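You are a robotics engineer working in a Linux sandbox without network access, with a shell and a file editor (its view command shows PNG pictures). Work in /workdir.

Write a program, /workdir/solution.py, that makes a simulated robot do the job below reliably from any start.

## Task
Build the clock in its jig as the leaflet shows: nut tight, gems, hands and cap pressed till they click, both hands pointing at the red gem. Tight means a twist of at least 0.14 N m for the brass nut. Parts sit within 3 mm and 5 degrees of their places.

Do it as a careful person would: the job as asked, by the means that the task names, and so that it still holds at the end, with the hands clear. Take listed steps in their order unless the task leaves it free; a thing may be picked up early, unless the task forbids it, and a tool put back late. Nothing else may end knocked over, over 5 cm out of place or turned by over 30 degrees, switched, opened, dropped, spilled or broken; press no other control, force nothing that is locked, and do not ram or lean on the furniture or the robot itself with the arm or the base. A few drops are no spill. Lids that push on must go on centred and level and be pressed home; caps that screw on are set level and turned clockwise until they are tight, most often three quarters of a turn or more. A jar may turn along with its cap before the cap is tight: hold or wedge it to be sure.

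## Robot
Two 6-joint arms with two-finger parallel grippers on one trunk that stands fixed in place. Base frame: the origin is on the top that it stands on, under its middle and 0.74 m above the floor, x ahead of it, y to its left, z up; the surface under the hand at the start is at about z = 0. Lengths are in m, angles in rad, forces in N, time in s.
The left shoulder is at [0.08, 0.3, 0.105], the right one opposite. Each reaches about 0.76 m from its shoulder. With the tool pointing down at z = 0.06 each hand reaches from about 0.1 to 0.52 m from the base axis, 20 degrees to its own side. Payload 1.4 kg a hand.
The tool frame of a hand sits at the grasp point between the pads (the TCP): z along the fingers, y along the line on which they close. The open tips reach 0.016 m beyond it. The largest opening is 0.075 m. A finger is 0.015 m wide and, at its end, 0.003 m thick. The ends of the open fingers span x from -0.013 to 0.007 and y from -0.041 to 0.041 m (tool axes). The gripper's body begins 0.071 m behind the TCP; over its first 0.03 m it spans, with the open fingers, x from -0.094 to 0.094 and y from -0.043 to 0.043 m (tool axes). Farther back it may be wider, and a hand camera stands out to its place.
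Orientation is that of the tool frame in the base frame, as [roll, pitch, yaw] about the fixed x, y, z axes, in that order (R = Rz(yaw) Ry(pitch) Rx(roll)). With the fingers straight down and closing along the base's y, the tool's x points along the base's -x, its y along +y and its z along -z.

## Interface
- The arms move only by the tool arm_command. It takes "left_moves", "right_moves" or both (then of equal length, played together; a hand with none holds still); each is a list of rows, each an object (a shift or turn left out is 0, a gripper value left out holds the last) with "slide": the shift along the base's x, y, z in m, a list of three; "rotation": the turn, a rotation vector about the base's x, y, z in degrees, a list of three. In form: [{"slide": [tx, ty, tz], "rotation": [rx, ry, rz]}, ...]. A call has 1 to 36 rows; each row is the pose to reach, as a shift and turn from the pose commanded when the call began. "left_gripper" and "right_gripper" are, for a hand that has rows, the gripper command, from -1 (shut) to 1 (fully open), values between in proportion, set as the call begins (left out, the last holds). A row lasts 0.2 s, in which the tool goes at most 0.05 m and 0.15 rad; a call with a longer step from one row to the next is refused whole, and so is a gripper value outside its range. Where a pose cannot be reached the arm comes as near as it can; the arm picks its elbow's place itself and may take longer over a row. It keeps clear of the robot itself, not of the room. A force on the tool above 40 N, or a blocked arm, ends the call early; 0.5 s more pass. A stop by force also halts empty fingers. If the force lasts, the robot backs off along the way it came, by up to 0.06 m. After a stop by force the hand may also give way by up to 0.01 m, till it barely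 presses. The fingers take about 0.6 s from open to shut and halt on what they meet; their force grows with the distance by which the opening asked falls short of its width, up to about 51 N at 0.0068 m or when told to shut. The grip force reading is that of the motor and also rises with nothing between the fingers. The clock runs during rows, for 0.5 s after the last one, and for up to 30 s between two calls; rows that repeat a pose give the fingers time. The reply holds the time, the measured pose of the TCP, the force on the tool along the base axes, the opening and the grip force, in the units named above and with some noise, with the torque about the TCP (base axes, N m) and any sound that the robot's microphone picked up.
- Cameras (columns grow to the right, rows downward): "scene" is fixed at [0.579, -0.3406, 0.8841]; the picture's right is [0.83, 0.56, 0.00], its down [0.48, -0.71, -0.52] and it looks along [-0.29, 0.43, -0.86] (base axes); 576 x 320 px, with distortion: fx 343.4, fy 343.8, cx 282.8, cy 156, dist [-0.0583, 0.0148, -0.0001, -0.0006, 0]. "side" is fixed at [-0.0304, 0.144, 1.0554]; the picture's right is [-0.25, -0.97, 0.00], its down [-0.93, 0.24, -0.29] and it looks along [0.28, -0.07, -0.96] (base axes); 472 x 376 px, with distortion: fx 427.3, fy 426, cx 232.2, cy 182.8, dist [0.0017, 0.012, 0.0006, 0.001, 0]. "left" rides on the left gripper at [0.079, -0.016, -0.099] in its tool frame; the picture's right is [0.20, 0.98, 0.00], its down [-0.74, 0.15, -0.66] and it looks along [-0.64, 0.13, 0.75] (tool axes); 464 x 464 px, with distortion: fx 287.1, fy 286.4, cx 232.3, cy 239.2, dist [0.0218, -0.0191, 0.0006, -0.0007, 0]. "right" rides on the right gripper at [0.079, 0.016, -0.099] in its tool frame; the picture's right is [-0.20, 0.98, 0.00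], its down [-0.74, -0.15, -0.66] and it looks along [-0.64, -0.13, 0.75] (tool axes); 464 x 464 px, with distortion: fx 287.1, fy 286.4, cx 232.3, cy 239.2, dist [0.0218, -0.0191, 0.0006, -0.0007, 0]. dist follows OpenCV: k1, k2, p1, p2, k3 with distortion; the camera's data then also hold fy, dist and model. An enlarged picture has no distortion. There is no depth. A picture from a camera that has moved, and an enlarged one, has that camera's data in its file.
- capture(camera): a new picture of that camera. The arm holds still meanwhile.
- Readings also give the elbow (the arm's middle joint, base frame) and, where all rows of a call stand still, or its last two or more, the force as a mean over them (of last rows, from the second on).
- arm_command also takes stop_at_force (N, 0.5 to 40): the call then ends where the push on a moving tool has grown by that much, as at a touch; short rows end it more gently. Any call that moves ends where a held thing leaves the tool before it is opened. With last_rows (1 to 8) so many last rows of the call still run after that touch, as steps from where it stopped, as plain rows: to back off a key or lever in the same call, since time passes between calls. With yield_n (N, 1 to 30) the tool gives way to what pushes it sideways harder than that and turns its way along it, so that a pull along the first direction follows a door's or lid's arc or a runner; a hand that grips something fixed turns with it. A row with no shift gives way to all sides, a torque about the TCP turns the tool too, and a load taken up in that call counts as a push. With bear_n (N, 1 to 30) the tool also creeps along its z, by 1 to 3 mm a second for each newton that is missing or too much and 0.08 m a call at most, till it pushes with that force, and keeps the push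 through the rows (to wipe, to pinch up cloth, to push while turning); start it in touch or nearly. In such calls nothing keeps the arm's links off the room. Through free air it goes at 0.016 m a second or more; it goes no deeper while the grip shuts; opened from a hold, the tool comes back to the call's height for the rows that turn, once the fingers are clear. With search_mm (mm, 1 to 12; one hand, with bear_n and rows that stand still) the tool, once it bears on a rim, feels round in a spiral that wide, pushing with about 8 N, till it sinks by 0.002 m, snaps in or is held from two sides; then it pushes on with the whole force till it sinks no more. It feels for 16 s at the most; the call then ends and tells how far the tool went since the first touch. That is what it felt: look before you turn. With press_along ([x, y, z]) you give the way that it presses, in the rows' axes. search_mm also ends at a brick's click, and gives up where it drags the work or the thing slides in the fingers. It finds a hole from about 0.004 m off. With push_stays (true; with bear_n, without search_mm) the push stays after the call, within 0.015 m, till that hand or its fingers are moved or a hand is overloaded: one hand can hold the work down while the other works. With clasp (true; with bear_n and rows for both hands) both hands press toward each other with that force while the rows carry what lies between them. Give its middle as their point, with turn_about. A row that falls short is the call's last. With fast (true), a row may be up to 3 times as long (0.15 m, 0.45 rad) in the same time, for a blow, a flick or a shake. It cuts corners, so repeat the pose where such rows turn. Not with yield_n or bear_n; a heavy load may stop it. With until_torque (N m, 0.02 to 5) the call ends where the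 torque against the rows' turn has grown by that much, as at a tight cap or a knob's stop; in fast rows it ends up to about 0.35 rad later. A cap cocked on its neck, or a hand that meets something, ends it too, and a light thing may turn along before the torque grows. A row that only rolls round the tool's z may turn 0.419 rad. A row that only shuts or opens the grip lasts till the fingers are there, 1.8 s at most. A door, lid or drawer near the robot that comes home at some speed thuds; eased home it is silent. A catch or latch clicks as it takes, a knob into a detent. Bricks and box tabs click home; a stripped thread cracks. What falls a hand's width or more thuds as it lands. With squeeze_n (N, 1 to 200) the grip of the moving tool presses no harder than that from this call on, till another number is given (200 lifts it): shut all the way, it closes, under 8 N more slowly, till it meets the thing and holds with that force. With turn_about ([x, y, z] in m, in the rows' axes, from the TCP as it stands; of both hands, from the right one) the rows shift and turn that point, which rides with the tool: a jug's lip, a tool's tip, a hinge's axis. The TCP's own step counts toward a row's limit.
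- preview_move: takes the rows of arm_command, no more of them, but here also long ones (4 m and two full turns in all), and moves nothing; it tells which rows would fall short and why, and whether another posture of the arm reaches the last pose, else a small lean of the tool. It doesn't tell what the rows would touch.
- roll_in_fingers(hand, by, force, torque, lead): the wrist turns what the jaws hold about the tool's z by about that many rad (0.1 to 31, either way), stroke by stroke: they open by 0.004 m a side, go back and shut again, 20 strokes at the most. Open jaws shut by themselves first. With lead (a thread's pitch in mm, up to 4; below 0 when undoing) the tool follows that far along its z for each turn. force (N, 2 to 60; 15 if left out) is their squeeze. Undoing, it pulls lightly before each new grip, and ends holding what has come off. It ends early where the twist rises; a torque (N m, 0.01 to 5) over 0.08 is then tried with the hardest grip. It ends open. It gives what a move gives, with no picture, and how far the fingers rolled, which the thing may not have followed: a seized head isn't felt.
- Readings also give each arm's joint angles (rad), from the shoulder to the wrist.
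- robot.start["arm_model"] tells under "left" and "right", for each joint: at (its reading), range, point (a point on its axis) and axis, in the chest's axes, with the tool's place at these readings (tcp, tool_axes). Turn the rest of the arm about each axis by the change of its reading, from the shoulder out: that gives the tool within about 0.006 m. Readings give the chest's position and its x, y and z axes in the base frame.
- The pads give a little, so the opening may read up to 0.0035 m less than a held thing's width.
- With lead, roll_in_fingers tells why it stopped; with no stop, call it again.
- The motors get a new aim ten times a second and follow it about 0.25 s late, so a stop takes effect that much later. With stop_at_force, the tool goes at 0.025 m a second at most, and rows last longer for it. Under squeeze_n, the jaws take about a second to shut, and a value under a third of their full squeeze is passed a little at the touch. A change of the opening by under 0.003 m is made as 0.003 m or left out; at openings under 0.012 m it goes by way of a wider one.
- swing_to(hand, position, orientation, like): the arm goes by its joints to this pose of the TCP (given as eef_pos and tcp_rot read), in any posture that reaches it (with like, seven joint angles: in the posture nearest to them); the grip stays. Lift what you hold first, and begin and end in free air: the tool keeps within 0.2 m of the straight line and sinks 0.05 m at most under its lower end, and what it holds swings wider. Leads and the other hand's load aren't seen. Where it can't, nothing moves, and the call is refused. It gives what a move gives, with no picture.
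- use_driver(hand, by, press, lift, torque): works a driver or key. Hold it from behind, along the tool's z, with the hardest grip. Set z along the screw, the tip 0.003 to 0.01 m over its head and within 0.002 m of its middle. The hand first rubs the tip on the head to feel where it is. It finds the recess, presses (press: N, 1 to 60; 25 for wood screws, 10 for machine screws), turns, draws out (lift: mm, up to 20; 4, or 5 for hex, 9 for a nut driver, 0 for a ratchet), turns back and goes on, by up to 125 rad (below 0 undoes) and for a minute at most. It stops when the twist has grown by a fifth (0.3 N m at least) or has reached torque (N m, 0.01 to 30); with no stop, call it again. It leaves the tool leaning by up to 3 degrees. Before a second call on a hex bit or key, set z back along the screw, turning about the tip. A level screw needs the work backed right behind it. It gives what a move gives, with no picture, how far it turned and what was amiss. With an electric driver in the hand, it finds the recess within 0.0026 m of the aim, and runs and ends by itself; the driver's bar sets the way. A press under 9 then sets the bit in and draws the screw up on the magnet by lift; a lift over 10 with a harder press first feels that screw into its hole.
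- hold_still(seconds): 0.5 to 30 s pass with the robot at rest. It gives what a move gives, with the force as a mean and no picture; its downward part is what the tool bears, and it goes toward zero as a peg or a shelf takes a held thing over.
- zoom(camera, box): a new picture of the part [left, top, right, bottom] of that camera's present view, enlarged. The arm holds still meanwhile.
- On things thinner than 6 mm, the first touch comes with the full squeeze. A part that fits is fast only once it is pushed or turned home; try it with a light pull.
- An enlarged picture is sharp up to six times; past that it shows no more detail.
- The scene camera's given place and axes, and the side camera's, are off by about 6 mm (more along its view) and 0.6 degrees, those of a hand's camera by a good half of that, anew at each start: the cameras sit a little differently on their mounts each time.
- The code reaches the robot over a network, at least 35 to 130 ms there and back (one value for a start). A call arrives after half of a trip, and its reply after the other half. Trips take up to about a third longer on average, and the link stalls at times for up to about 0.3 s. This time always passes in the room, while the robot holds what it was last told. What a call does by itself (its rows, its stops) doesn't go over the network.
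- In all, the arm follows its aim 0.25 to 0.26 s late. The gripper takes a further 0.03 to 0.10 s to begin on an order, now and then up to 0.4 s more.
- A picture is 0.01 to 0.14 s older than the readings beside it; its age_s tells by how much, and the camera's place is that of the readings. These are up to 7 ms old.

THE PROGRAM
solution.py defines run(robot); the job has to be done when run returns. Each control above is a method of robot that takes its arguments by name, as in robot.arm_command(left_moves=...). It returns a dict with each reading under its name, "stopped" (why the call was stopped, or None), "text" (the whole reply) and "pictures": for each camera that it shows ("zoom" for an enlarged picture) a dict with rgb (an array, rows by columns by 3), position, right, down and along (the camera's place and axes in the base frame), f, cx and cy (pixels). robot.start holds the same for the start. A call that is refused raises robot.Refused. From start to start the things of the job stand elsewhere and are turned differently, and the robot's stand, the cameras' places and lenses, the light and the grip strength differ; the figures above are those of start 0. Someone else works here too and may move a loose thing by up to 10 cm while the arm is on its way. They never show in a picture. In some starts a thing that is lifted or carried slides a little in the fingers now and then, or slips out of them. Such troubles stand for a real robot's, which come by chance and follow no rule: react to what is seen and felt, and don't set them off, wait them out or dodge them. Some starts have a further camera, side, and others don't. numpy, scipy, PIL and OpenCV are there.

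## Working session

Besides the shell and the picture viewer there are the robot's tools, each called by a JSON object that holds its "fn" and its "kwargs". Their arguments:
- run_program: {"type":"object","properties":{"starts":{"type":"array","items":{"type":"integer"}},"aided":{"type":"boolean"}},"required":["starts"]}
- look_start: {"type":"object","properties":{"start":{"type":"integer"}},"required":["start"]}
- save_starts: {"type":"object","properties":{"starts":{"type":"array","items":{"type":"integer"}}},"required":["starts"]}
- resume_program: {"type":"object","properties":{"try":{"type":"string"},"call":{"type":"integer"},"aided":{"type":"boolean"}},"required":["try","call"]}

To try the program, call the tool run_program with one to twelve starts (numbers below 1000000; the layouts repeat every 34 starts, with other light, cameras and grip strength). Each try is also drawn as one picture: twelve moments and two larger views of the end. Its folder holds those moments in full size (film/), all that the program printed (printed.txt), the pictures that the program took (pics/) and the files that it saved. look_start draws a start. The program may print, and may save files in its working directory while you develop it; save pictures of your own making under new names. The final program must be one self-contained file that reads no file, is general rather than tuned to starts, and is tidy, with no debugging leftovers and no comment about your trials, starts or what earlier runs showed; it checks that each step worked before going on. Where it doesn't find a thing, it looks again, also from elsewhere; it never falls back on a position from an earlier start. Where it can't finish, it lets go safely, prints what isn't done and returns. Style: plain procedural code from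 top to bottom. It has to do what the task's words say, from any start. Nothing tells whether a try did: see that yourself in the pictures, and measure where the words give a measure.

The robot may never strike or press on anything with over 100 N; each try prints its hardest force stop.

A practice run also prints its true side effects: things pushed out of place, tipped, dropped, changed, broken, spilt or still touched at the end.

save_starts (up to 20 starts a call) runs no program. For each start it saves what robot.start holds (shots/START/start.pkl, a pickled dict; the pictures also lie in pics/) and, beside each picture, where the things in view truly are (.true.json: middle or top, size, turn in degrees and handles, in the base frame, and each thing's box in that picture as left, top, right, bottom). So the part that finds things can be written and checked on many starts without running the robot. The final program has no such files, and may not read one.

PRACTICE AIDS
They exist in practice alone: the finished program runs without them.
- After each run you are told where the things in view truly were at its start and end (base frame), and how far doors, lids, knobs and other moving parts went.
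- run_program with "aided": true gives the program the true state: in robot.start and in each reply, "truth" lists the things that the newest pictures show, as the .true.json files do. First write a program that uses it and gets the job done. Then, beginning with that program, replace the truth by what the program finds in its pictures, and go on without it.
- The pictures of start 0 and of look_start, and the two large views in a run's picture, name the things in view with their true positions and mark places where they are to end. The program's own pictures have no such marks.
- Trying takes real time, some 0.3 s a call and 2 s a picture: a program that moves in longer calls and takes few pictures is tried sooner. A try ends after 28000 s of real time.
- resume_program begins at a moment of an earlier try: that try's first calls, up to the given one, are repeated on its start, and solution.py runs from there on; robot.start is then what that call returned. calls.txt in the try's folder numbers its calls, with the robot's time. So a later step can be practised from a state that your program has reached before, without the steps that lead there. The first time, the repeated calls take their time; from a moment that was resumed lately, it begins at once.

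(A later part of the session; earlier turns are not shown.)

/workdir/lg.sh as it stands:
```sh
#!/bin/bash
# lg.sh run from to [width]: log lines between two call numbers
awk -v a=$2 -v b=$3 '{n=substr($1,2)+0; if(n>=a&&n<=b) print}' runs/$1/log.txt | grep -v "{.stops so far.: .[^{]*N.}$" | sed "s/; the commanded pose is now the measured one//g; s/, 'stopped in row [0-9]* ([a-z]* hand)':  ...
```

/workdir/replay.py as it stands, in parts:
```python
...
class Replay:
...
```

```bash
cd /workdir && ./lg.sh 056_start181 140 200 200; echo; ./lg.sh 056_start183 150 190 200; echo;  ./lg.sh 056_start184 180 212 200
```

```text
[140 391s] watch dial 0.71 (342.7 134.0 39.9 y-1.5 t0.3) r[-0.0,-0.4,-2.7] s[1.2,3.0,-3.1] True
[140 391s] dial lies (1.3 3.0 -1.1 y-1.7 t0.6)
[141 392s] CHECKPOINT dial
[141 393s] plan steel washer (425.0 -83.0 18.0 y2.3 t0.2) left (423.8 -81.8 30.5 y135.4 t155.2) lean 25.0 direct True rough False 0.93 gap 37.0
[146 403s] inspect left steel washer (430.0 -83.8 16.4 y-0.3 t0.1) q 0.72 s 0.84 moved [4.9,-0.7,-1.6] sunk 1.63
[153 410s] arrived True r[0.3,0.2,-0.0] s[-1.5,0.4,-0.7]
[154 414s] gap steel washer 7 21.5
[155 416s] gap steel washer 20 21.2
[159 420s] in hand steel washer q 0.7 s 0.77 r[0.1,0.1,0.4] s[-0.6,0.1,-1.4] [5.4,0.1,10.0]
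[162 428s] host dial q 0.48 r[0.1,-0.1,-1.4] s[2.3,1.7,0.0]
[163 429s] in hand steel washer q 0.67 s 0.68 r[0.2,-0.4,0.2] s[0.3,-0.1,-0.5] [5.7,0.1,9.4]
[163 429s] off [-3.3,-0.3,41.4] 0.64
[165 432s] onto [-1.1,-0.2,33.8]
[168 436s] onto [-0.1,-0.4,35.5]
[169 439s] ring [-2.6,3.2,29.1]
[170 443s] ring [-1.6,1.4,24.9]
[171 446s]   > arm_command {} {'stopped': 'stopped in row 4 (left hand): the held thing left the tool'}
[171 446s] TROUBLE in set_in stopped in row 4 (left hand): the held thing left the tool False
[174 448s] host dial q 0.5 r[0.0,-0.1,-0.1] s[-0.3,-0.6,0.5]
[175 449s] lies steel washer (0.2 -0.9 -1.2 y-2.0 t8.4) 0.27 -0.59
[180 457s] pressed on top [-0.7,0.9,0.7] [-2.0,1.4,8.2]
[184 463s] host dial q 0.51 r[0.1,0.1,0.1] s[-0.1,-0.5,-0.2]
[185 463s] lies steel washer (-1.1 0.9 6.3 y1.4 t4.0) 0.3 -0.59
[187 466s] plate board False 0.94 r[0.2,-0.2,-0.4] s[1.7,2.5,1.6]
[187 467s] search ['steel washer'] [360.0,131.5,44.2] 1 []
[189 470s] plate tray False 0.72 r[-0.1,-0.2,-0.2] s[-2.2,-1.9,-0.1]
[189 470s] plate board False 0.9 r[-0.0,0.2,-0.4] s[-2.9,-2.6,1.7]
[189 470s] search ['steel washer'] [280.0,131.5,44.2] 1 []
[191 473s] plate board False 0.95 r[0.2,-0.2,0.4] s[2.7,3.4,2.0]
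[191 474s] search ['steel washer'] [400.0,91.5,44.2] 1 []
[193 478s] plate tray False 0.64 r[-0.5,0.1,0.4] s[2.9,4.4,-0.4]
[193 478s] plate board False 0.93 r[0.7,0.3,-0.0] s[2.9,4.3,1.6]
[193 478s] search ['steel washer'] [440.0,131.5,0.0] 1 []
[195 482s] search ['steel washer'] [400.0,211.5,14.4] 1 []
[197 485s] plate board False 0.95 r[0.3,-0.2,-0.1] s[-3.8,-7.7,2.0]
[197 486s] search ['steel washer'] [400.0,51.5,14.4] 1 []
[199 491s] plate tray False 0.71 r[-0.3,-0.1,-0.6] s[-2.4,-2.4,0.1]
[199 491s] search ['steel washer'] [280.0,51.5,14.4] 1 []

[153 448s] inspect left steel washer (411.1 -90.9 16.2 y-0.7 t0.3) q 0.7 s 0.87 moved [3.3,0.5,-1.9] sunk 1.91
[155 451s] arrived True r[-0.2,0.1,-0.3] s[-0.9,-0.2,-0.3]
[156 453s] gap steel washer 7 21.4
[157 455s] gap steel washer 20 21.1
[161 460s] in hand steel washer q 0.67 s 0.72 r[0.1,0.0,0.3] s[0.4,0.2,-2.4] [3.7,0.2,8.0]
[164 467s] host dial q 0.41 r[-0.1,0.4,1.9] s[-0.2,-2.9,-0.8]
[165 468s] in hand steel washer q 0.63 s 0.64 r[0.3,0.0,-0.0] s[0.5,-0.1,-0.7] [4.2,0.1,7.3]
[165 468s] off [-0.0,3.6,42.7] 0.28
[167 470s] host dial q 0.46 r[0.1,-0.0,-0.0] s[-0.3,-0.4,0.5]
[168 471s] in hand steel washer q 0.69 s 0.63 r[-0.2,-0.2,0.2] s[0.1,0.0,-0.2] [4.3,0.1,7.1]
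[168 471s] off [-0.3,1.2,40.2] 0.34
[170 473s] onto [-0.6,-1.1,32.1]
[173 479s] onto [-2.6,1.6,34.1]
[176 484s] onto [-4.4,2.6,31.3]
[179 489s] onto [-2.8,1.1,34.1]
[182 493s] onto [-1.2,1.4,34.4]
[183 495s] ring [-0.5,-1.6,27.8]
[184 497s] ring [1.0,1.4,24.1]
[185 498s] ring [-1.2,-0.9,20.0]
[186 501s] ring [0.4,0.5,12.9]
[187 501s] in hand steel washer q 0.71 s 0.63 r[0.2,0.2,0.2] s[-0.1,0.0,0.2] [4.2,0.1,7.4]
[187 501s] ring at [0.5,0.3,12.7] 0.18
[190 505s] host dial q 0.47 r[-0.0,-0.3,0.3] s[0.9,1.5,0.5]

[180 503s] arrived True r[-0.2,-0.2,0.1] s[-0.2,-0.7,0.8]
[181 506s] gap steel washer 7 20.7
[182 507s] gap steel washer 20 20.4
[185 511s] in hand steel washer q 0.68 s 0.68 r[-0.2,0.2,-0.2] s[0.7,0.3,-3.1] [4.6,0.3,7.6]
[188 519s] host dial q 0.56 r[-0.3,-0.1,2.3] s[3.0,-2.4,-0.1]
[189 520s] in hand steel washer q 0.68 s 0.6 r[0.0,-0.6,-0.0] s[0.5,-0.1,-0.7] [5.0,0.2,6.8]
[189 520s] off [-2.0,3.1,39.7] 0.2
[193 524s] host dial q 0.56 r[-0.0,0.0,-0.2] s[-0.3,-0.7,0.5]
[194 525s] in hand steel washer q 0.65 s 0.59 r[-0.0,0.0,-0.0] s[0.1,0.0,-0.1] [5.1,0.2,6.7]
[194 525s] off [1.7,-1.3,41.1] 0.36
[196 528s] onto [-1.3,1.3,34.1]
[199 532s] onto [-1.7,2.3,33.6]
[202 537s] onto [-2.8,2.4,33.5]
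[205 541s] onto [-2.4,3.3,32.6]
[208 545s] onto [-1.9,1.6,33.6]
[209 547s] ring [-0.7,0.3,29.1]
[210 548s] ring [0.3,0.7,24.3]
[211 550s] ring [0.8,0.1,19.2]
[212 552s] ring [-0.1,-0.3,13.6]
```

```bash
cd /workdir && cat src/37_moving.py; cat c1.py; cat vis.py | head -60
```

```text
# ---------------------------------------------------------------- moving clear of things

SHOULDER = np.eye(6)[1]
LIFTS = (0, 0.06, 0.12, 0.2, 0.3, 0.45)
lenses = {}


def corners_of(kind):
    return np.concatenate([piece.points for piece in SHAPES[kind]])


def gripper_points(gap):
    """Points on the finger ends and on the rest of the gripper, in the tool frame."""
    half = gap / 2 / MM
    ends = [(x, side * (half + y), z) for z, heel, thick in ((16, -6, 3), (9, -11.6, 4.2), (2, -17.3, 5.4), (-11.3, -28, 7.7))
            for x in np.linspace(heel, 6.5, 4) for y in (0, thick) for side in (1, -1)]
    rest = [(x, side * (half + y), z) for x, y, z in ((-53, 13, -35), (-23, 15, -35), (7, 17, -35), (7, 27, -58), (-23, 20, -58), (-53, 13, -58), (-94, 4, -62))
            for side in (1, -1)]
    rest += [(-96, y, -55) for y in (-43, -25, 0, 25, 43)]
    rest += [(x, side * y, z) for x, y in ((-94, 25), (-70, 43), (-44, 43), (-18, 43), (8, 43), (45, 20)) for side in (1, 0, -1) for z in (-71, -86, -101)]
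    rest += [(x, y, z) for x in (78, 95, 112) for y in (-33, 0, 33) for z in (-98, -115, -132)]
    rest += [(x, y, z) for x in (-82, -63, -44, -25, -6) for y in (-40, 0, 40) for z in (-120, -140, -160, -180, -200)]
    return np.array(ends) * MM, np.array(rest) * MM


def clearance(heights, points):
    return np.min(points[..., 2] - height_at(heights, points))


def room_around(among, margin=10 * MM):
    return Record(fine=height_map(among, 1.5 * MM), wide=height_map(among, margin))


def fits(room, T, gap):
    ends, rest = gripper_points(gap)
    return clearance(room.fine, placed(T, ends)) > 0.3 * MM and clearance(room.wide, placed(T, rest)) > 4 * MM


def joint_way(hand, corners, step):
    way = []
    for a, b in zip(corners, corners[1:]):
        count = int(np.ceil(np.abs(b - a).max() / step))
        way += [pose_at(hand, a + (b - a) * (i + 1) / count) for i in range(count)]
        way += way[-1:]
    return way


def from_foot(T):
    """The way to the fingers from the middle of the zone that the robot keeps free round its nearer foot."""
    return placed(T, [0, 0, -0.02]) - [0, np.sign(T[1, 3]) * 0.3, 0]


def clear_of_foot(T):
    """Two poses that lead from T away from the robot's foot if it is close to that: straight up, then outward."""
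    short = max(0.195 - np.linalg.norm(from_foot(T)), 0)
    return shifted(T, short * UP), shifted(T, short * (UP + unit(from_foot(T) * [1, 1, 0])))


def way_to(hand, T, held, step):
    """Poses that lead to T by the joints, lifted at the shoulder as far as it takes to pass over everything."""
    leaving, arriving = clear_of_foot(tool(hand)), clear_of_foot(T)
    first, last = joints_for(hand, leaving[1])[0], joints_for(hand, arriving[1])[0]
    points = np.concatenate(gripper_points(opening[hand]) + ((placed(held.inside, corners_of(held.thing.kind)),) if held else ()))
    heights = height_map([thing for thing in things if not held or thing is not held.thing], 15 * MM)
    best = (-np.inf, None)
    for up, down in sorted(((a, b) for a in LIFTS for b in LIFTS), key=sum):
        corners = [first, first - up * SHOULDER, last - down * SHOULDER, last]
        clear = min(clearance(heights, placed(at, points)) for at in [pose_at(hand, corners[1])] + joint_way(hand, corners[1:3], 0.04))
        best = max(best, (clear, corners), key=lambda entry: entry[0])
        if clear > 15 * MM:
            break
    return [*leaving, *joint_way(hand, best[1], step), arriving[0], T]


def travel(hand, T, held=None):
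    trim[hand] = 0.0
    follow(hand, way_to(hand, T, held, 0.09), rest=1)
    if np.linalg.norm((tool(hand) - T)[:3, 3]) > 0.035:
        raise Trouble(f"the {hand} hand does not get to its aim")


def settle(hand, T, aside, height):
    """Takes up what the soft joints leave undone. Every move scatters a little, so it asks less with each try."""
    for moves in range(10):
        miss = difference(T, tool(hand))
        if np.linalg.norm(miss / [3 * DEG, 3 * DEG, 3 * DEG, aside, aside, height]) < 1.1 ** moves:
            return True
        if moves > 2 and np.linalg.norm(miss[3:]) > 12 * MM:
            raise Trouble(f"the {hand} hand does not get to its aim")
        follow(hand, [T], 0.01)
        if np.linalg.norm(reading[hand + "_contact_force"]) > 20:
            raise Trouble(f"something is in the way of the {hand} hand")
    return False


def rise(hand, height):
    """Goes straight up, as far as the arm can."""
    while height > 0 and joints_for(hand, shifted(tool(hand), height * UP))[1] < -0.1:
        height -= 5 * MM
    follow(hand, [shifted(tool(hand), height * UP)], 0.012)


def park(hand):
    q = np.array([90 * DEG if hand == "left" else -90 * DEG, 0.15, 1.45, 1.35, 0, 0])
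    if np.abs(joints_for(hand, tool(hand))[0] - q).max() > 0.2:
        travel(hand, pose_at(hand, q))


def bearing_of(hand, point):
    return np.arctan2(*(point - ARM_BASE[hand])[1::-1])


def viewpoint(hand, point, room, distance=0.22, aside=0.0):
    """A tool pose from which the hand's camera sees the point clear of the fingers, or None."""
    poses = []
    for lean in np.arange(-10, 61, 10) * DEG:
        for heading in np.arange(-100, 101, 20) * DEG:
            for away in np.array([1, 0.85, 1.2, 1.4]) * distance:
                R = hand_turn(bearing_of(hand, point) + heading, lean)
                T = pose(R, point - R @ placed(mount(hand), away * unit(np.array([0, -0.4, 1]))))
                screened = hidden(room.fine, (T @ mount(hand))[:3, 3], point[None] + 0.015 * UP)[0]
                poses.append((abs(heading - aside) + 1.5 * abs(lean) + 2 * abs(away / distance - 1) + 2 * screened, T))
    for _, T in sorted(poses, key=lambda entry: entry[0]):
        if joints_for(hand, T)[1] > 0.06 and np.linalg.norm(from_foot(T)) > 0.2 and fits(room, shifted(T, -0.02 * UP), FULL_GAP):
            return T
    return None


def take(hand, box=None):
    picture = call("capture", camera=hand)["pictures"][hand] if box is None else call("zoom", camera=hand, box=box)["pictures"]["zoom"]
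    return view_of(hand, picture)


def close_up(hand, point, radius):
    """An enlarged picture of what lies within radius of the point."""
    lens, size = lenses[hand], lenses[hand].size
    lens.T = tool(hand) @ mount(hand)
    lens.eye = lens.T[:3, 3]
    half = int(np.clip(radius / pixel_size(lens, point), size.min() / 12, size.min() / 2))
    middle = np.clip(project(lens, point), half, size - half).astype(int)
    return take(hand, [int(edge) for edge in (*(middle - half), *(middle + half))])
# c1.py run a b : per call, the asked step and what the arm did
from vis import *
R=state(sys.argv[1]); a,b=int(sys.argv[2]),int(sys.argv[3]); prev={}
for i,(name,args,r) in enumerate(R.calls[:b]):
    if not isinstance(r,dict): print(i+1,r); continue
    before={h:read_pose[h].copy() for h in read_pose}; take_readings(r)
    for h,p in r['pictures'].items():
        read_pose[args['camera']]=camera_pose(p)@inverse(mount_given[args['camera']])
    if i+1<a: continue
    h=args.get('camera') or args.get('hand') or ('left' if 'left_moves' in args else 'right')
    d=difference(read_pose[h],before[h]); rows=args.get(h+'_moves')
    print(i+1,name[:7],h[0],'t%.1f'%r.get('clock',0),rows and (len(rows),np.round(np.array(rows[-1]['slide'])/MM,1).tolist()),'did',np.round(d[3:]/MM,1),'at',np.round(tool(h)[:3,3]/MM,1),'F',r.get(h+'_contact_force'),r.get('stopped') or '',{k:v for k,v in args.items() if 'moves' not in k and k not in('camera','box')} or '', 'q',np.round(motor_angles(h,read_pose[h]),2) if len(sys.argv)>4 else '')
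# offline helpers: from vis import *
import glob,pickle,sys,time
exec(''.join(open(f).read() for f in sorted(glob.glob('/workdir/src/*.py'))))
from mont import mont
np.set_printoptions(precision=2,suppress=True,linewidth=170)
def begin(start):
    take_readings(start)
    for h in HANDS:
        if h in start['pictures']:
            mount_given[h]=inverse(read_pose[h])@camera_pose(start['pictures'][h]); f=view_of(h,start['pictures'][h]); lenses[h]=Record(K=f.K,dist=f.dist,size=np.array(f.rgb.shape[1::-1]))
def draw(view,items,scale=1,crop=None,flip=True):
    im=cv2.resize(view.raw[:,:,::-1].astype(np.uint8),None,fx=scale,fy=scale,interpolation=cv2.INTER_CUBIC); allp=[]
    for shape,T in items:
        P,N,C=outline_of(view,shape,T,600); P=P[in_sight(view,P)]
        uv=(project(view,P)+.5)*scale-.5; allp.append(uv)
        for u in uv: cv2.circle(im,tuple(np.round(u*16).astype(int)),8,(0,255,0),-1,cv2.LINE_AA,4)
    if crop and allp and len(np.concatenate(allp)):
        a=np.concatenate(allp); c=(a.min(0)+a.max(0))/2; r=int(np.ptp(a,axis=0).max()/2*1.25+8)
        im=cv2.resize(cv2.getRectSubPix(im,(2*r,2*r),tuple(map(float,c))),(crop,crop),interpolation=cv2.INTER_AREA)
    return im[::-1,::-1].copy() if flip else im
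def text(im,s):
    cv2.putText(im,str(s),(3,13),0,.45,(0,0,0),3); cv2.putText(im,str(s),(3,13),0,.45,(0,255,255),1); return im
NAME={}
def log(*a): pass
def dm(d): return 'r%s s%s'%(np.round(d[:3]/DEG,1).tolist(),np.round(d[3:]/MM,1).tolist())
def where(T): return '(%.1f %.1f %.1f y%.1f t%.1f)'%(*T[:3,3]/MM,yaw_of(T)/DEG,tilt_of(T)/DEG)
from replay import Replay
def state(run,n=None):
    """loads the last checkpoint at or before call n; returns the Replay"""
    R=Replay(run); begin(R.start); fs=sorted((int(f.split('_')[-1][:-4]),f) for f in glob.glob(R.dir+'/state_*.pkl'))
    fs=[f for k,f in fs if n is None or k<=n]
    if fs:
        for k,v in pickle.load(open(fs[-1],'rb')).items():
            g=globals().get(k,{})
            if isinstance(g,list): g[:]=v
            else: g.update(v)
    return R
def view_at(R,n):
    for c in R.calls[max(n-12,0):n]:
        if isinstance(c[2],dict): take_readings(c[2])
    r=R.reply(n)
    return view_of(R.calls[n-1][1]['camera'],list(r['pictures'].values())[0])
def pictures_of(R): return [i+1 for i in sorted(R.pic)]
import json
def truth_list(s): return list({(t['name'],tuple(t['centre'])):t for f in glob.glob(f'/workdir/shots/{int(s)%34}/pics/*.true.json') for t in json.load(open(f))['things']}.values())
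def truth(s): return {t['name']:t for t in truth_list(s)}
```

```bash
cd /workdir && python3 c1.py 056_start181 160 172 q | cut -c1-220; python3 c1.py 056_start183 166 187 q | cut -c1-220;  python3 c1.py 056_start180 163 172 q | cut -c1-220
```

```text
160 arm_com l t344.8 (22, [-88.7, 213.7, 45.1]) did [-91.6 216.1  49.7] at [338.5 133.1 102.1] F [-1.3, 1.0, -0.6]   q [-0.54 -0.02  1.96  0.8   0.02  0.1 ]
161 arm_com l t346.0 (3, [3.8, -2.4, -4.8]) did [ 3.6 -2.2 -4.8] at [342.2 130.9  97.3] F [-0.3, 0.6, -0.1]   q [-0.54 -0.02  1.98  0.75  0.02  0.1 ]
162 capture l t0.0 None did [-0.6 -0.1  0.1] at [341.5 130.8  97.4] F None   q [-0.54 -0.02  1.98  0.76  0.02  0.1 ]
163 zoom l t0.0 None did [0. 0. 0.] at [341.5 130.8  97.4] F None   q [-0.54 -0.02  1.98  0.76  0.02  0.1 ]
164 arm_com l t347.7 (4, [3.0, 1.2, -4.3]) did [ 3.4  1.7 -4.7] at [345.  132.6  92.7] F [-0.9, -0.6, 1.7]   q [-0.53 -0.    1.98  0.75  0.02  0.1 ]
165 arm_com l t348.9 (3, [0.1, -0.4, -2.7]) did [-0.8 -0.9 -2.9] at [344.3 131.7  89.8] F [0.4, 0.2, 1.1]   q [-0.54  0.    1.98  0.74  0.02  0.1 ]
166 arm_com l t350.3 (4, [1.0, 0.6, 6.2]) did [ 5.1 -1.9  5.8] at [349.3 129.8  95.7] F [-1.6, 0.4, -1.0]   q [-0.53  0.01  1.96  0.74  0.02  0.1 ]
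167 arm_com l t351.6 (4, [-4.1, 2.4, -2.6]) did [-3.9  2.1 -3.9] at [345.4 131.9  91.7] F [0.8, 0.0, -1.4]   q [-0.54  0.    1.98  0.74  0.02  0.09]
168 arm_com l t352.8 (3, [-0.3, 0.3, -1.7]) did [-0.2 -0.1 -0.2] at [345.2 131.8  91.5] F [1.3, -0.3, 1.9]   q [-0.54  0.    1.98  0.75  0.02  0.09]
169 arm_com l t354.2 (4, [-0.1, 0.4, -6.5]) did [-3.5  2.4 -6.4] at [341.8 134.2  85. ] F [0.6, -0.6, 4.8]   q [-0.54  0.    2.    0.73  0.02  0.09]
170 arm_com l t355.6 (4, [3.3, -2.1, -5.1]) did [ 1.4 -1.3 -4.2] at [343.2 132.9  80.8] F [-2.5, 0.5, 6.4]   q [-0.54  0.01  2.01  0.71  0.02  0.09]
171 arm_com l t357.0 (4, [1.9, -0.8, -5.9]) did [ 3.7 -1.3 -7.4] at [347.  131.7  73.5] F [-0.5, -0.3, 0.9] stopped in row 4 (left hand): the held thing left the tool; the commanded pose is now the measured one  q [-0.53
172 arm_com l t358.4 (3, [0.0, 0.0, 0.0]) did [ 0.1 -0.1  0. ] at [347.1 131.6  73.5] F [1.0, -0.2, 0.0]  {'squeeze_n': 200, 'left_gripper': -0.17333333333333334} q [-0.53  0.02  2.04  0.67  0.02  0.09]
166 arm_com l t345.6 (3, [0.7, -3.6, -1.6]) did [ 0.8 -3.1 -1.9] at [327.8 124.1  92.6] F [-0.9, 0.6, -0.5]   q [-0.55 -0.03  2.    0.72 -0.03 -0.02]
167 capture l t0.0 None did [-1.   0.  -0.2] at [326.8 124.2  92.4] F None   q [-0.55 -0.03  2.    0.72 -0.03 -0.02]
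168 zoom l t0.0 None did [-0. -0.  0.] at [326.8 124.2  92.4] F None   q [-0.55 -0.03  2.    0.72 -0.03 -0.02]
169 arm_com l t347.0 (3, [0.6, -1.1, -3.2]) did [ 2.  -1.7 -1.4] at [328.8 122.4  91. ] F [0.0, 0.8, 1.3]   q [-0.55 -0.02  2.    0.71 -0.03 -0.02]
170 arm_com l t348.4 (4, [-0.4, 0.5, -4.6]) did [-0.8 -0.6 -6.4] at [328.  121.9  84.6] F [-1.5, 1.4, -1.7]   q [-0.55 -0.02  2.02  0.68 -0.04 -0.01]
171 arm_com l t349.8 (4, [0.4, 1.2, 7.8]) did [2.9 0.4 6.7] at [330.9 122.1  91.3] F [-0.6, 0.5, -0.5]   q [-0.55 -0.02  2.    0.7  -0.04 -0.02]
172 arm_com l t350.9 (3, [-2.5, 0.8, -1.9]) did [-2.5 -0.2 -1. ] at [328.4 122.   90.3] F [-0.9, 0.9, -0.9]   q [-0.55 -0.02  2.    0.71 -0.04 -0.02]
173 arm_com l t352.1 (3, [-0.0, 0.9, -3.9]) did [-2.7  2.  -3.8] at [325.7 124.1  86.6] F [-0.1, 0.2, 1.4]   q [-0.55 -0.02  2.01  0.71 -0.04 -0.02]
174 arm_com l t353.5 (4, [2.7, -1.0, 5.9]) did [ 4.7 -2.4  5.6] at [330.4 121.5  92.1] F [-2.4, 2.0, -1.1]   q [-0.55 -0.02  1.99  0.71 -0.04 -0.02]
175 arm_com l t354.6 (3, [-2.0, 1.4, -2.7]) did [-0.4  0.2 -1.1] at [330.  121.8  91. ] F [0.8, 0.3, 0.8]   q [-0.55 -0.02  1.99  0.71 -0.04 -0.02]
176 arm_com l t356.0 (4, [-1.6, 1.1, -4.6]) did [-6.3  2.8 -7.4] at [323.7 124.8  83.7] F [2.3, -1.3, 0.4]   q [-0.55 -0.02  2.02  0.7  -0.04 -0.02]
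177 arm_com l t357.6 (5, [4.7, -1.6, 8.8]) did [ 6.9 -2.3  8.8] at [330.6 122.2  92.4] F [-0.1, -0.4, -0.9]   q [-0.55 -0.02  1.99  0.71 -0.04 -0.02]
178 arm_com l t358.8 (3, [-2.2, 0.7, -3.0]) did [-0.5  0.2 -0.3] at [330.1 122.4  92.1] F [1.1, -1.0, 0.7]   q [-0.55 -0.02  2.    0.71 -0.04 -0.02]
179 arm_com l t360.1 (4, [-1.7, 0.4, -5.7]) did [-4.6  1.  -5.6] at [325.5 123.7  86.5] F [0.4, 0.8, -0.1]   q [-0.55 -0.02  2.01  0.7  -0.04 -0.01]
180 arm_com l t361.5 (4, [2.9, -0.5, 5.9]) did [ 4.9 -1.2  5.9] at [330.4 122.2  92.4] F [-1.3, 0.6, -0.5]   q [-0.55 -0.02  1.99  0.71 -0.04 -0.01]
181 arm_com l t362.7 (3, [-2.0, 0.7, -3.0]) did [-3.3  2.4 -4.2] at [327.1 124.8  88.3] F [1.9, -1.6, 0.4]   q [-0.55 -0.02  2.01  0.71 -0.04 -0.01]
182 arm_com l t363.9 (3, [1.3, -1.8, -1.8]) did [-0.1 -0.6 -1.4] at [327.  124.2  86.9] F [0.3, -0.1, 1.7]   q [-0.55 -0.02  2.01  0.71 -0.04 -0.01]
183 arm_com l t365.2 (4, [1.4, -1.2, -5.4]) did [ 1.1 -3.  -6.6] at [328.1 121.3  80.2] F [1.4, 0.1, 1.0]   q [-0.56 -0.01  2.03  0.67 -0.04 -0.01]
184 arm_com l t366.6 (4, [0.3, 1.7, -3.8]) did [ 1.   3.2 -3.7] at [329.1 124.5  76.5] F [0.7, 0.0, 0.2]   q [-0.55 -0.01  2.04  0.66 -0.04 -0.02]
185 arm_com l t368.0 (4, [-0.8, -1.6, -5.1]) did [-1.8 -2.7 -4.1] at [327.3 121.9  72.4] F [0.3, 0.6, 1.0]   q [-0.56 -0.01  2.06  0.63 -0.04 -0.02]
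186 arm_com l t369.4 (4, [1.0, 1.0, -7.0]) did [ 1.3  1.5 -7.1] at [328.6 123.5  65.3] F [-0.2, 0.0, 0.3]   q [-0.55 -0.    2.08  0.61 -0.04 -0.02]
187 zoom l t0.0 None did [-0.9  0.4 -0. ] at [327.7 123.9  65.3] F None   q [-0.55 -0.    2.08  0.61 -0.03 -0.02]
163 arm_com l t351.8 (3, [-0.7, -0.7, -5.0]) did [-2.4 -1.  -5.3] at [347.1 330.7  94.7] F [-0.8, -0.4, 0.4]   q [ 0.13  0.15  1.78  1.16 -0.07 -0.03]
164 capture l t0.0 None did [0.3 0.2 0. ] at [347.4 330.9  94.7] F None   q [ 0.13  0.15  1.78  1.16 -0.07 -0.03]
165 zoom l t0.0 None did [0. 0. 0.] at [347.4 330.9  94.7] F None   q [ 0.13  0.15  1.78  1.16 -0.07 -0.03]
166 arm_com l t353.4 (4, [1.4, -0.2, -5.0]) did [ 1.3 -0.8 -5.2] at [348.8 330.   89.4] F [-0.3, -0.1, 0.7]   q [ 0.13  0.16  1.79  1.14 -0.07 -0.03]
167 arm_com l t354.6 (3, [-0.2, 0.4, -2.8]) did [ 0.1  0.8 -3.2] at [348.9 330.8  86.1] F [-2.0, -0.2, -0.6]   q [ 0.13  0.18  1.79  1.14 -0.07 -0.03]
168 arm_com l t356.0 (4, [-0.4, -0.4, -4.6]) did [-1.2 -0.8 -5.4] at [347.8 329.9  80.7] F [1.6, -0.4, 1.2]   q [ 0.13  0.17  1.81  1.12 -0.07 -0.03]
169 arm_com l t357.4 (4, [0.7, 0.4, -4.1]) did [ 0.9  0.7 -3.7] at [348.7 330.6  77. ] F [1.5, 0.7, 1.0]   q [ 0.13  0.18  1.82  1.1  -0.07 -0.03]
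170 arm_com l t358.7 (4, [-0.2, -0.3, -5.4]) did [ 0.1 -1.  -4.5] at [348.9 329.6  72.6] F [-0.2, 0.2, 1.6]   q [ 0.12  0.18  1.84  1.08 -0.07 -0.03]
171 arm_com l t360.2 (4, [-0.4, 0.7, -6.9]) did [-0.4  0.9 -7.2] at [348.6 330.5  65.3] F [-1.3, -0.5, 0.5]   q [ 0.13  0.18  1.87  1.05 -0.07 -0.03]
172 zoom l t0.0 None did [ 0.2  0.3 -0.2] at [348.8 330.7  65.1] F None   q [ 0.13  0.18  1.86  1.05 -0.06 -0.03]
```

```bash
cd /workdir && cat > z19.py <<'E'
import glob,re,pickle,numpy as np,sys
from replay import Replay
rows=[]
for d in sorted(glob.glob('runs/04[1-7]_start*')+glob.glob('runs/056_start*')):
    try: L=open(d+'/log.txt').read().split('\n')
    except: continue
    hits=[(int(l[1:].split()[0]),eval(l[l.index('ring [')+5:])) for l in L if '] ring [' in l]
    if not hits: continue
    try: R=Replay(d.split('/')[1])
    except Exception as e: print(d,e); continue
    k=0;prev=-9
    for n,o in hits:
        k=k+1 if n==prev+1 else 0; prev=n
        r=R.calls[n-1][2]; h='left' if 'left_moves' in R.calls[n-1][1] else 'right'
        rows.append((d[5:],n,k,np.hypot(*o[:2]),o[2],r[h+'_contact_force'][2]))
for k in range(4):
    a=np.array([r[3:] for r in rows if r[2]==k]); print(k,len(a),'off',np.percentile(a[:,0],[50,90,97,100]).round(1),'F',np.percentile(a[:,2],[50,90,97,100]).round(1))
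for r in rows:
    if r[3]>2.7 or r[5]>3.3: print(r[:3],np.round(r[3:],1))
E
python3 z19.py; grep -n "CHECKPOINT hour\|CHECKPOINT minute" runs/056_start178/log.txt
```

```text
0 120 off [0.7 1.5 2.8 4.1] F [0.8 1.6 2.1 6.3]
1 120 off [0.6 1.2 1.6 2.9] F [0.7 1.4 2.  6.4]
2 118 off [0.6 1.1 1.6 1.9] F [ 0.8  1.6  1.9 11.3]
3 117 off [0.6 1.1 1.3 1.9] F [0.6 1.5 1.7 2. ]
('042_start77', 178, 0) [ 4.1 29.8  6.3]
('042_start77', 179, 1) [ 2.9 26.4  4.1]
('042_start77', 180, 2) [ 0.7 21.5 11.3]
('056_start178', 80, 0) [ 3.5 37.2  3.2]
('056_start181', 169, 0) [ 4.1 29.1  4.8]
('056_start181', 170, 1) [ 2.1 24.9  6.4]
('056_start185', 80, 0) [ 3.3 37.5  0.1]
495:[718 1714s] CHECKPOINT hour hand
522:[756 1852s] CHECKPOINT minute hand
```

```bash
cd /workdir && a=$(grep "CHECKPOINT hour" runs/056_start178/log.txt | cut -c2- | cut -d' ' -f1); ./lg.sh 056_start178 $a $((a+62)) 190
```

```text
[718 1714s] lies hour hand (-0.7 -0.2 1.5 y0.0 t1.9) 0.66 0.21
[718 1714s] CHECKPOINT hour hand
[718 1714s] plan minute hand (452.7 69.3 18.0 y-94.2 t0.1) left (452.7 69.1 36.8 y80.8 t179.9) lean 0.0 direct True rough False 0.62 gap 29.0
[721 1720s] inspect left minute hand (456.8 69.9 16.8 y-94.7 t0.4) q 0.78 s 0.77 moved [4.1,0.5,-1.2] sunk 1.22
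[725 1723s] arrived True r[-0.3,0.2,0.2] s[-0.7,-0.1,0.3]
[726 1725s] gap minute hand 7 13.1
[727 1726s] gap minute hand 200 12.4
[731 1730s] in hand minute hand q 0.31 s 0.21 r[-0.5,-4.6,12.8] s[-1.2,0.2,-2.8] [0.4,0.2,15.8]
[734 1739s] host dial q 0.58 r[-0.0,-0.0,-0.2] s[1.0,-0.6,0.2]
[735 1740s] in hand minute hand q 0.5 s 0.39 r[-0.3,-6.1,-8.5] s[-2.0,0.0,2.5] [-0.3,-0.0,21.1]
[735 1740s] off [1.5,1.3,19.4] 10.4
[738 1744s] host dial q 0.56 r[0.2,0.3,-0.0] s[-2.3,1.1,0.3]
[739 1744s] in hand minute hand q 0.54 s 0.49 r[1.0,-0.5,-0.1] s[0.2,-0.1,0.5] [0.1,-0.1,21.3]
[739 1744s] off [1.8,-1.9,22.8] 1.75
[741 1747s] onto [-0.9,0.2,13.9]
[742 1753s] touched at [-1.0,0.9,7.1] [-2.5,-0.8,-0.2]
[743 1757s] rubbed to [-0.5,0.2,6.4] [-0.6,0.3,5.8]
[744 1768s] pressed to [-4.1,1.2,1.8] [5.3,-2.5,27.7]
[745 1771s] relaxed to [1.2,0.9,7.4] [-2.4,-0.8,0.1]
[746 1782s] rubbed to [1.5,0.7,5.8] [3.5,-1.1,10.6]
[747 1792s] pressed to [-0.4,1.2,2.9] [5.4,-1.9,26.5]
[748 1795s] relaxed to [2.3,0.2,8.1] [-3.6,-1.0,-0.8]
[749 1817s] rubbed to [-1.3,0.7,-1.0] [0.1,0.2,1.1]
[750 1836s]   > arm_command {'bear_n': 28,} {'heard': 'snap'}
[750 1836s] pressed to [-2.8,0.8,-10.1] [5.3,-1.6,26.6]
[751 1846s] relaxed to [-1.6,0.7,-7.4] [3.1,1.1,9.6]
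[755 1851s] host dial q 0.54 r[-0.2,-0.1,0.7] s[-1.6,0.5,0.1]
[756 1852s] lies minute hand (-0.1 -0.4 0.6 y8.0 t0.6) 0.73 0.38
[756 1852s] CHECKPOINT minute hand
[756 1852s] plan cap (346.8 -79.5 0.0 y-2.1 t0.2) left (349.4 -76.1 19.7 y-126.5 t154.9) lean -25.0 direct True rough False 1.12 gap 28.0
[760 1859s] inspect failed cap None
[761 1861s] inspect failed cap None
[766 1872s] plate tray False 0.74 r[-0.1,0.6,0.1] s[-1.4,3.1,-2.6]
[766 1872s] plate board False 0.94 r[-0.6,0.4,-0.1] s[6.0,-1.3,-3.0]
[766 1872s] search ['cap','gem'] [360.0,-70.5,0.0] 1 [('cap','(346.0 -80.9 0.0 y-8.6 t0.2)')]
[766 1873s] plan cap (346.0 -80.9 0.0 y-8.6 t0.2) right (343.3 -77.6 19.7 y-50.6 t155.1) lean -25.0 direct False rough False 1.53 gap 28.0
[770 1879s] inspect right cap (347.0 -77.0 -2.9 y-10.3 t2.8) q 0.64 s 0.66 moved [1.0,3.7,-2.9] sunk 3.05
[771 1880s] things 24
[779 1887s] arrived True r[0.3,0.1,-0.1] s[-0.2,1.3,-0.9]
[780 1889s] gap cap 7 12.8
```

```bash
cd /workdir && cat src/35_table.py; cat p1.py; grep -h "\] aim" -B1 runs/04[7-8]*/log.txt | cut -c1-130 | head -40
```

```text
# ---------------------------------------------------------------- what lies on the table, as a map of heights

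MAP_CORNER, MAP_CELLS = np.array([-0.2, -0.9]), (1100, 1800)
POSTS = [(-32, 81), (-32, 31), (-32, -19), (-32, -69), (28, 86), (28, -14)]
ROBOT_FEET = [lathe(None, (52, 0), (52, 30)), lathe(None, (35, 0), (35, 400)), prism(None, oblong(-190, -15, -90, 90), 0, 400),
              *[piece for y in (300, -300) for piece in (prism(None, oblong(20, 100, y - 102, y + 102), 0, 5), lathe(None, (48, 0), (48, 400), at=(60, y)))]]
# What stands with a thing without being part of its shape. The leaflet leans behind the jig, the lantern kit stands to its right.
AROUND = {
    "base": [prism(None, oblong(-12, 12, -117, 117), 0, 3), *[lathe(None, (5, 3), (5, 6), at=(0, y)) for y in (-107, 107)],
             *[prism(None, oblong(195 + 0.3 * z, 400, -190, 290), 0, z + 10) for z in range(0, 300, 10)],
             *[prism(None, oblong(near, 400, -900, side), 0, top) for near, side, top in ((-80, -437, 18), (-70, -451, 135), (110, -451, 175))]],
    "board": [lathe(None, (6, 8), (6, 18), at=at) for at in POSTS],
}

things = []


def all_of(kind):
    return [thing for thing in things if thing.kind == kind]


def loose(*kinds):
    return [thing for thing in things if thing.kind in kinds and not thing.fixed]


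def all_but(thing):
    return [rest for rest in things if rest is not thing]


def the(kind):
    if not all_of(kind):
        raise Trouble(f"the {kind} was not found")
    return all_of(kind)[0]


def note(kind, T):
    things.append(Record(kind=kind, T=T, fixed=False, laid=0))
    return things[-1]


def forget(thing):
    things[:] = all_but(thing)


def cells(points):
    return np.clip(np.round((np.asarray(points)[..., :2] - MAP_CORNER) / MM), 0, np.array(MAP_CELLS) - 1).astype(np.int32)


def height_map(among, widen=0.0):
    """The greatest height over each square mm, with every outline widened."""
    bodies = [piece.points for piece in ROBOT_FEET] + [
        placed(thing.T, piece.points) for thing in among for piece in SHAPES[thing.kind] + AROUND.get(thing.kind, []) if piece.planes is not None]
    heights = np.zeros(MAP_CELLS, np.float32)
    for points in sorted(bodies, key=lambda points: points[:, 2].max()):
        outline = cv2.convexHull(cells(points)[:, ::-1].copy())
        cv2.fillConvexPoly(heights, outline, points[:, 2].max())
        if widen:
            cv2.polylines(heights, [outline], True, points[:, 2].max(), int(2 * widen / MM))
    return heights


def height_at(heights, points):
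    at = cells(points)
    return heights[at[..., 0], at[..., 1]]


def hidden(heights, eye, points):
    """Which of the points have something in front of them."""
    lines = points + np.arange(0.008, 0.13, 0.004)[:, None, None] * unit(eye - points)
    return np.any(lines[..., 2] < height_at(heights, lines), axis=0)
# p1.py run kind [n]: why is there no plan
from vis import *
import collections
def why(thing):
    room=room_around(all_but(thing)); kind,T=thing.kind,thing.T
    if kind not in POINTED: T = pose(turn(UP * np.arctan2(T[1, 2], T[0, 2])) @ turn([0, tilt_of(T), 0]), T[:3, 3])
    C=collections.Counter()
    for az in (-15,-5,5,15,165,180,195) if 'hand' in kind else range(0,360,15):
        for lean in range(-180,180,5):
            R=T[:3,:3]@hand_turn(az*DEG,lean*DEG)
            if R[2,2]<-np.cos(41*DEG) and abs(R[2,1])<0.2:
                G=T@grasp(kind,az*DEG,lean*DEG,1*MM); ends,rest=gripper_points(open_gap(kind,6))
                for h in HANDS:
                    if strain(h,G,HOVER,.06)<np.inf: C[h,bool(clearance(room.fine,placed(G,ends))>.3*MM),bool(clearance(room.wide,placed(G,rest))>4*MM)]+=1
    print(kind,where(thing.T),'axis az',round(np.arctan2(T[1,2],T[0,2])/DEG),'(hand,ends,rest)',dict(C))
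if __name__=='__main__':
    run,kind=sys.argv[1],sys.argv[2]; R=state(run,int(sys.argv[3]) if len(sys.argv)>3 else None)
    for t in things: t.laid=getattr(t,'laid',0)
    print([(t.kind,where(t.T)) for t in things if t.kind in ('base','board') or 'hand' in t.kind])
    for t in loose(kind): why(t)
[392 1109s] in hand hour hand q 0.68 s 0.16 r[0.3, 0.5, -1.2] s[-1.8, -0.9, -1.2] [1.6, 0.1, 16.6]
[392 1109s] aim -4.84 [0.3, -0.5, 1.1]
--
[395 1116s] in hand hour hand q 0.65 s 0.19 r[0.8, -0.2, -0.8] s[-0.4, -0.0, 0.6] [1.2, 0.1, 17.3]
[395 1116s] aim -0.82 [1.1, -0.7, 0.6]
--
[379 1151s] in hand hour hand q 0.69 s 0.37 r[0.7, 3.1, 2.1] s[0.5, 0.0, -2.0] [2.3, 0.2, 14.9]
[379 1151s] aim -1.97 [0.2, 0.0, 1.1]
--
[382 1158s] in hand hour hand q 0.67 s 0.34 r[-0.2, 0.2, 0.1] s[0.6, -0.1, -0.9] [2.8, 0.1, 14.1]
[382 1158s] aim -0.75 [-0.5, -0.4, 1.9]
--
[445 1129s] in hand hour hand q 0.56 s 0.28 r[1.1, -0.4, 0.6] s[-0.5, -0.7, -2.1] [3.5, 0.2, 15.4]
[445 1129s] aim -2.23 [0.5, 0.3, 1.2]
--
[448 1135s] in hand hour hand q 0.55 s 0.33 r[-0.4, -0.1, 0.2] s[0.1, 0.0, -0.2] [3.6, 0.1, 15.3]
[448 1135s] aim -0.91 [0.3, 0.3, 1.5]
```

```bash
cd /workdir && grep -n "CHECKPOINT" runs/056_start179/log.txt | tail -4; a=$(grep "CHECKPOINT minute" runs/056_start179/log.txt | cut -c2- | cut -d' ' -f1); ./lg.sh 056_start179 $a $((a+30)) 190; ./lg.sh 056_start179 835 870 170; ls runs/056_start179 | head -40
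```

```text
564:[833 2133s] CHECKPOINT pink gem
759:[1111 2739s] CHECKPOINT pink gem
800:[1174 2860s] CHECKPOINT hour hand
838:[1233 2980s] CHECKPOINT minute hand
[1233 2980s] lies minute hand (-0.2 -0.4 0.2 y0.4 t0.6) 0.8 0.5
[1233 2980s] CHECKPOINT minute hand
[1233 2981s] plan cap (392.9 -297.9 9.9 y7.5 t124.8) right (392.6 -296.6 21.3 y-150.0 t160.0) lean -20.0 direct False rough True 4.96 gap 30.0
[1237 2994s] inspect right cap (398.6 -316.7 4.2 y169.4 t89.6) q 0.67 s 0.88 moved [4.9,-18.1,-3.4] sunk 2.18
[1238 2996s] things 29
[1238 2998s] plan cap (398.6 -316.7 6.4 y169.4 t89.6) right (397.2 -306.7 22.7 y-105.0 t145.0) lean -35.0 direct False rough True 5.49 gap 21.0
[1242 3005s] inspect right cap (399.1 -318.6 6.0 y-16.3 t90.6) q 0.67 s 0.88 moved [0.6,-1.9,-0.5] sunk 0.51
[1243 3006s] things 29
[1245 3016s] plate board False 0.95 r[0.1,-0.1,-0.2] s[4.2,-1.3,1.0]
[1245 3017s] search ['cap','gem'] [400.0,-326.4,0.0] 1 [('cap','(400.6 -317.2 6.4 y166.6 t89.9)')]
[1247 3022s] plate board False 0.94 r[0.3,-0.1,-0.1] s[0.4,-0.1,0.9]
[1247 3022s] search ['cap','gem'] [400.0,-326.4,0.0] 1 []
[1249 3025s] plate board False 0.95 r[0.2,-0.1,0.3] s[-0.4,2.4,1.0]
[1249 3026s] search ['cap','gem'] [440.0,-326.4,0.0] 1 []
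[1252 3035s] plate tray False 0.73 r[-0.2,0.0,-0.2] s[-2.0,2.6,-1.3]
[1252 3036s] search ['cap','gem'] [240.0,73.6,0.0] 1 []
[1254 3040s] plate tray False 0.81 r[-0.4,-0.0,0.0] s[1.3,-0.8,-1.0]
[1254 3040s] plate board False 0.95 r[-0.1,-0.2,0.0] s[3.4,0.9,0.6]
[1254 3041s] search ['cap','gem'] [280.0,73.6,43.0] 1 []
[1256 3045s] search ['cap','gem'] [200.0,113.6,0.0] 1 []
[1258 3049s] search ['cap','gem'] [120.0,113.6,0.0] 1 [('gem','(267.5 164.8 34.1 y98.9 t125.0)')]
[1260 3055s] plate tray False 0.86 r[0.4,-0.3,0.2] s[-1.7,0.2,-1.9]
[1260 3055s] plate board False 0.97 r[0.1,0.0,-0.2] s[-4.2,0.7,0.4]
[1260 3056s] search ['gem','gem'] [280.0,153.6,43.0] 1 []
[1262 3059s] search ['gem','gem'] [240.0,193.6,0.0] 1 []
[836 2139s]   > preview_move {} {'every row is in reach': ''}
[836 2139s] preview left (204.7 -224.2 22.9 y99.6 t150.0) every row is in reach
[836 2143s] plan pink gem (208.2 -228.1 4.0 y2.2 t0.1) left (207.4 -223.0 23.4 y99.6 t150.0) lean 30.0 direct True rough False 1.43 gap 31.0
[840 2152s] inspect left pink gem (210.7 -228.5 4.6 y-5.5 t0.9) q 0.72 s 0.92 moved [2.5,-0.3,0.5] sunk -0.54
[841 2153s] plate tray False 0.83 r[-0.4,0.5,-0.1] s[0.9,-2.1,-1.9]
[841 2153s] plate board False 0.81 r[-0.0,0.0,0.9] s[-0.0,2.5,-0.8]
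[841 2153s] things 29
[842 2154s]   > preview_move {} {'every row is in reach': ''}
[842 2154s] preview left (207.4 -225.7 23.0 y99.3 t154.1) every row is in reach
[846 2156s] arrived True r[-0.2,-0.0,0.2] s[0.1,-0.5,-0.5]
[847 2158s] gap pink gem 7 15.5
[848 2159s] gap pink gem 200 15.0
[850 2161s] in hand pink gem q 0.63 s 0.29 r[-0.6,-1.6,0.2] s[-0.7,0.1,-2.4] [0.7,0.1,10.7]
[850 2161s] TROUBLE pink gem the pink gem cannot reach its seat as it is held
[852 2163s] plate tray False 0.87 r[-0.4,0.2,0.2] s[-0.6,1.0,-2.1]
[852 2163s] plate board False 0.87 r[0.0,-0.1,-0.2] s[-0.2,1.2,-0.5]
[852 2163s] lay (274.5 -77.0 30.3 y119.7 t156.0) (276.7 -80.6 16.0 y15.1 t0.9)
[855 2169s] in hand pink gem q 0.56 s 0.29 r[0.4,0.4,-0.1] s[0.4,-0.1,-0.4] [0.8,0.0,10.7]
[856 2170s]   > arm_command {} {'stopped': 'stopped in row 4 (left hand): the held thing left the tool'}
[856 2170s] TROUBLE pink gem stopped in row 4 (left hand): the held thing left the tool
[859 2173s] plate tray False 0.74 r[-0.5,0.1,-0.3] s[-0.4,-0.6,0.2]
[859 2173s] plate board False 0.75 r[-0.3,0.0,-0.7] s[-1.9,3.0,2.3]
[864 2183s] plate tray False 0.72 r[-0.3,-0.0,0.0] s[-2.0,1.9,-0.8]
[864 2183s] plate board False 0.9 r[-0.1,-0.3,-0.2] s[-0.8,0.2,1.3]
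[864 2184s] search ['pink gem','gem'] [280.0,-86.8,12.0] 1 [('gem','(518.0 114.3 10.8 y24.7 t118.0)'),('gem','(534.5 101.8 10.8 y163.9 t118.0)'),('gem','(503.0 56.0 10.8 
[866 2187s] plate tray False 0.86 r[-0.2,-0.2,0.4] s[-1.2,0.9,-0.9]
[866 2187s] plate board False 0.92 r[0.1,-0.3,0.3] s[-0.5,1.5,1.9]
[866 2189s] search ['pink gem','gem'] [320.0,-46.8,12.0] 1 [('gem','(518.0 114.3 10.8 y24.7 t118.0)'),('gem','(534.5 101.8 10.8 y163.9 t118.0)'),('gem','(503.0 56.0 10.8 
[868 2192s] plate tray False 0.8 r[0.0,-0.1,-0.1] s[0.4,-0.4,0.4]
[868 2192s] plate board False 0.91 r[-0.1,-0.4,-0.2] s[0.2,-0.6,1.6]
[868 2193s] search ['pink gem','gem'] [200.0,-86.8,0.0] 1 [('gem','(518.0 114.3 10.8 y24.7 t118.0)'),('gem','(534.5 101.8 10.8 y163.9 t118.0)'),('gem','(503.0 56.0 10.8 y
[870 2194s] plate tray False 0.83 r[-0.1,-0.1,-0.1] s[0.1,-0.8,-0.1]
[870 2194s] plate board False 0.88 r[-0.0,-0.3,-0.1] s[0.0,-0.9,0.9]
[870 2199s] plan gem (266.4 12.5 55.4 y-156.7 t118.0) right (269.5 13.8 66.0 y-156.7 t178.0) lean 120.0 direct False rough False 3.82 gap 31.0
calls.txt
film
film.png
log.txt
pics
printed.txt
rec.pkl
solution.py
state_1111.pkl
state_1174.pkl
state_1233.pkl
state_125.pkl
state_160.pkl
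state_168.pkl
state_213.pkl
state_247.pkl
state_324.pkl
state_374.pkl
state_418.pkl
state_43.pkl
state_495.pkl
state_531.pkl
state_576.pkl
state_619.pkl
state_654.pkl
state_727.pkl
state_755.pkl
state_794.pkl
state_833.pkl
state_86.pkl
```

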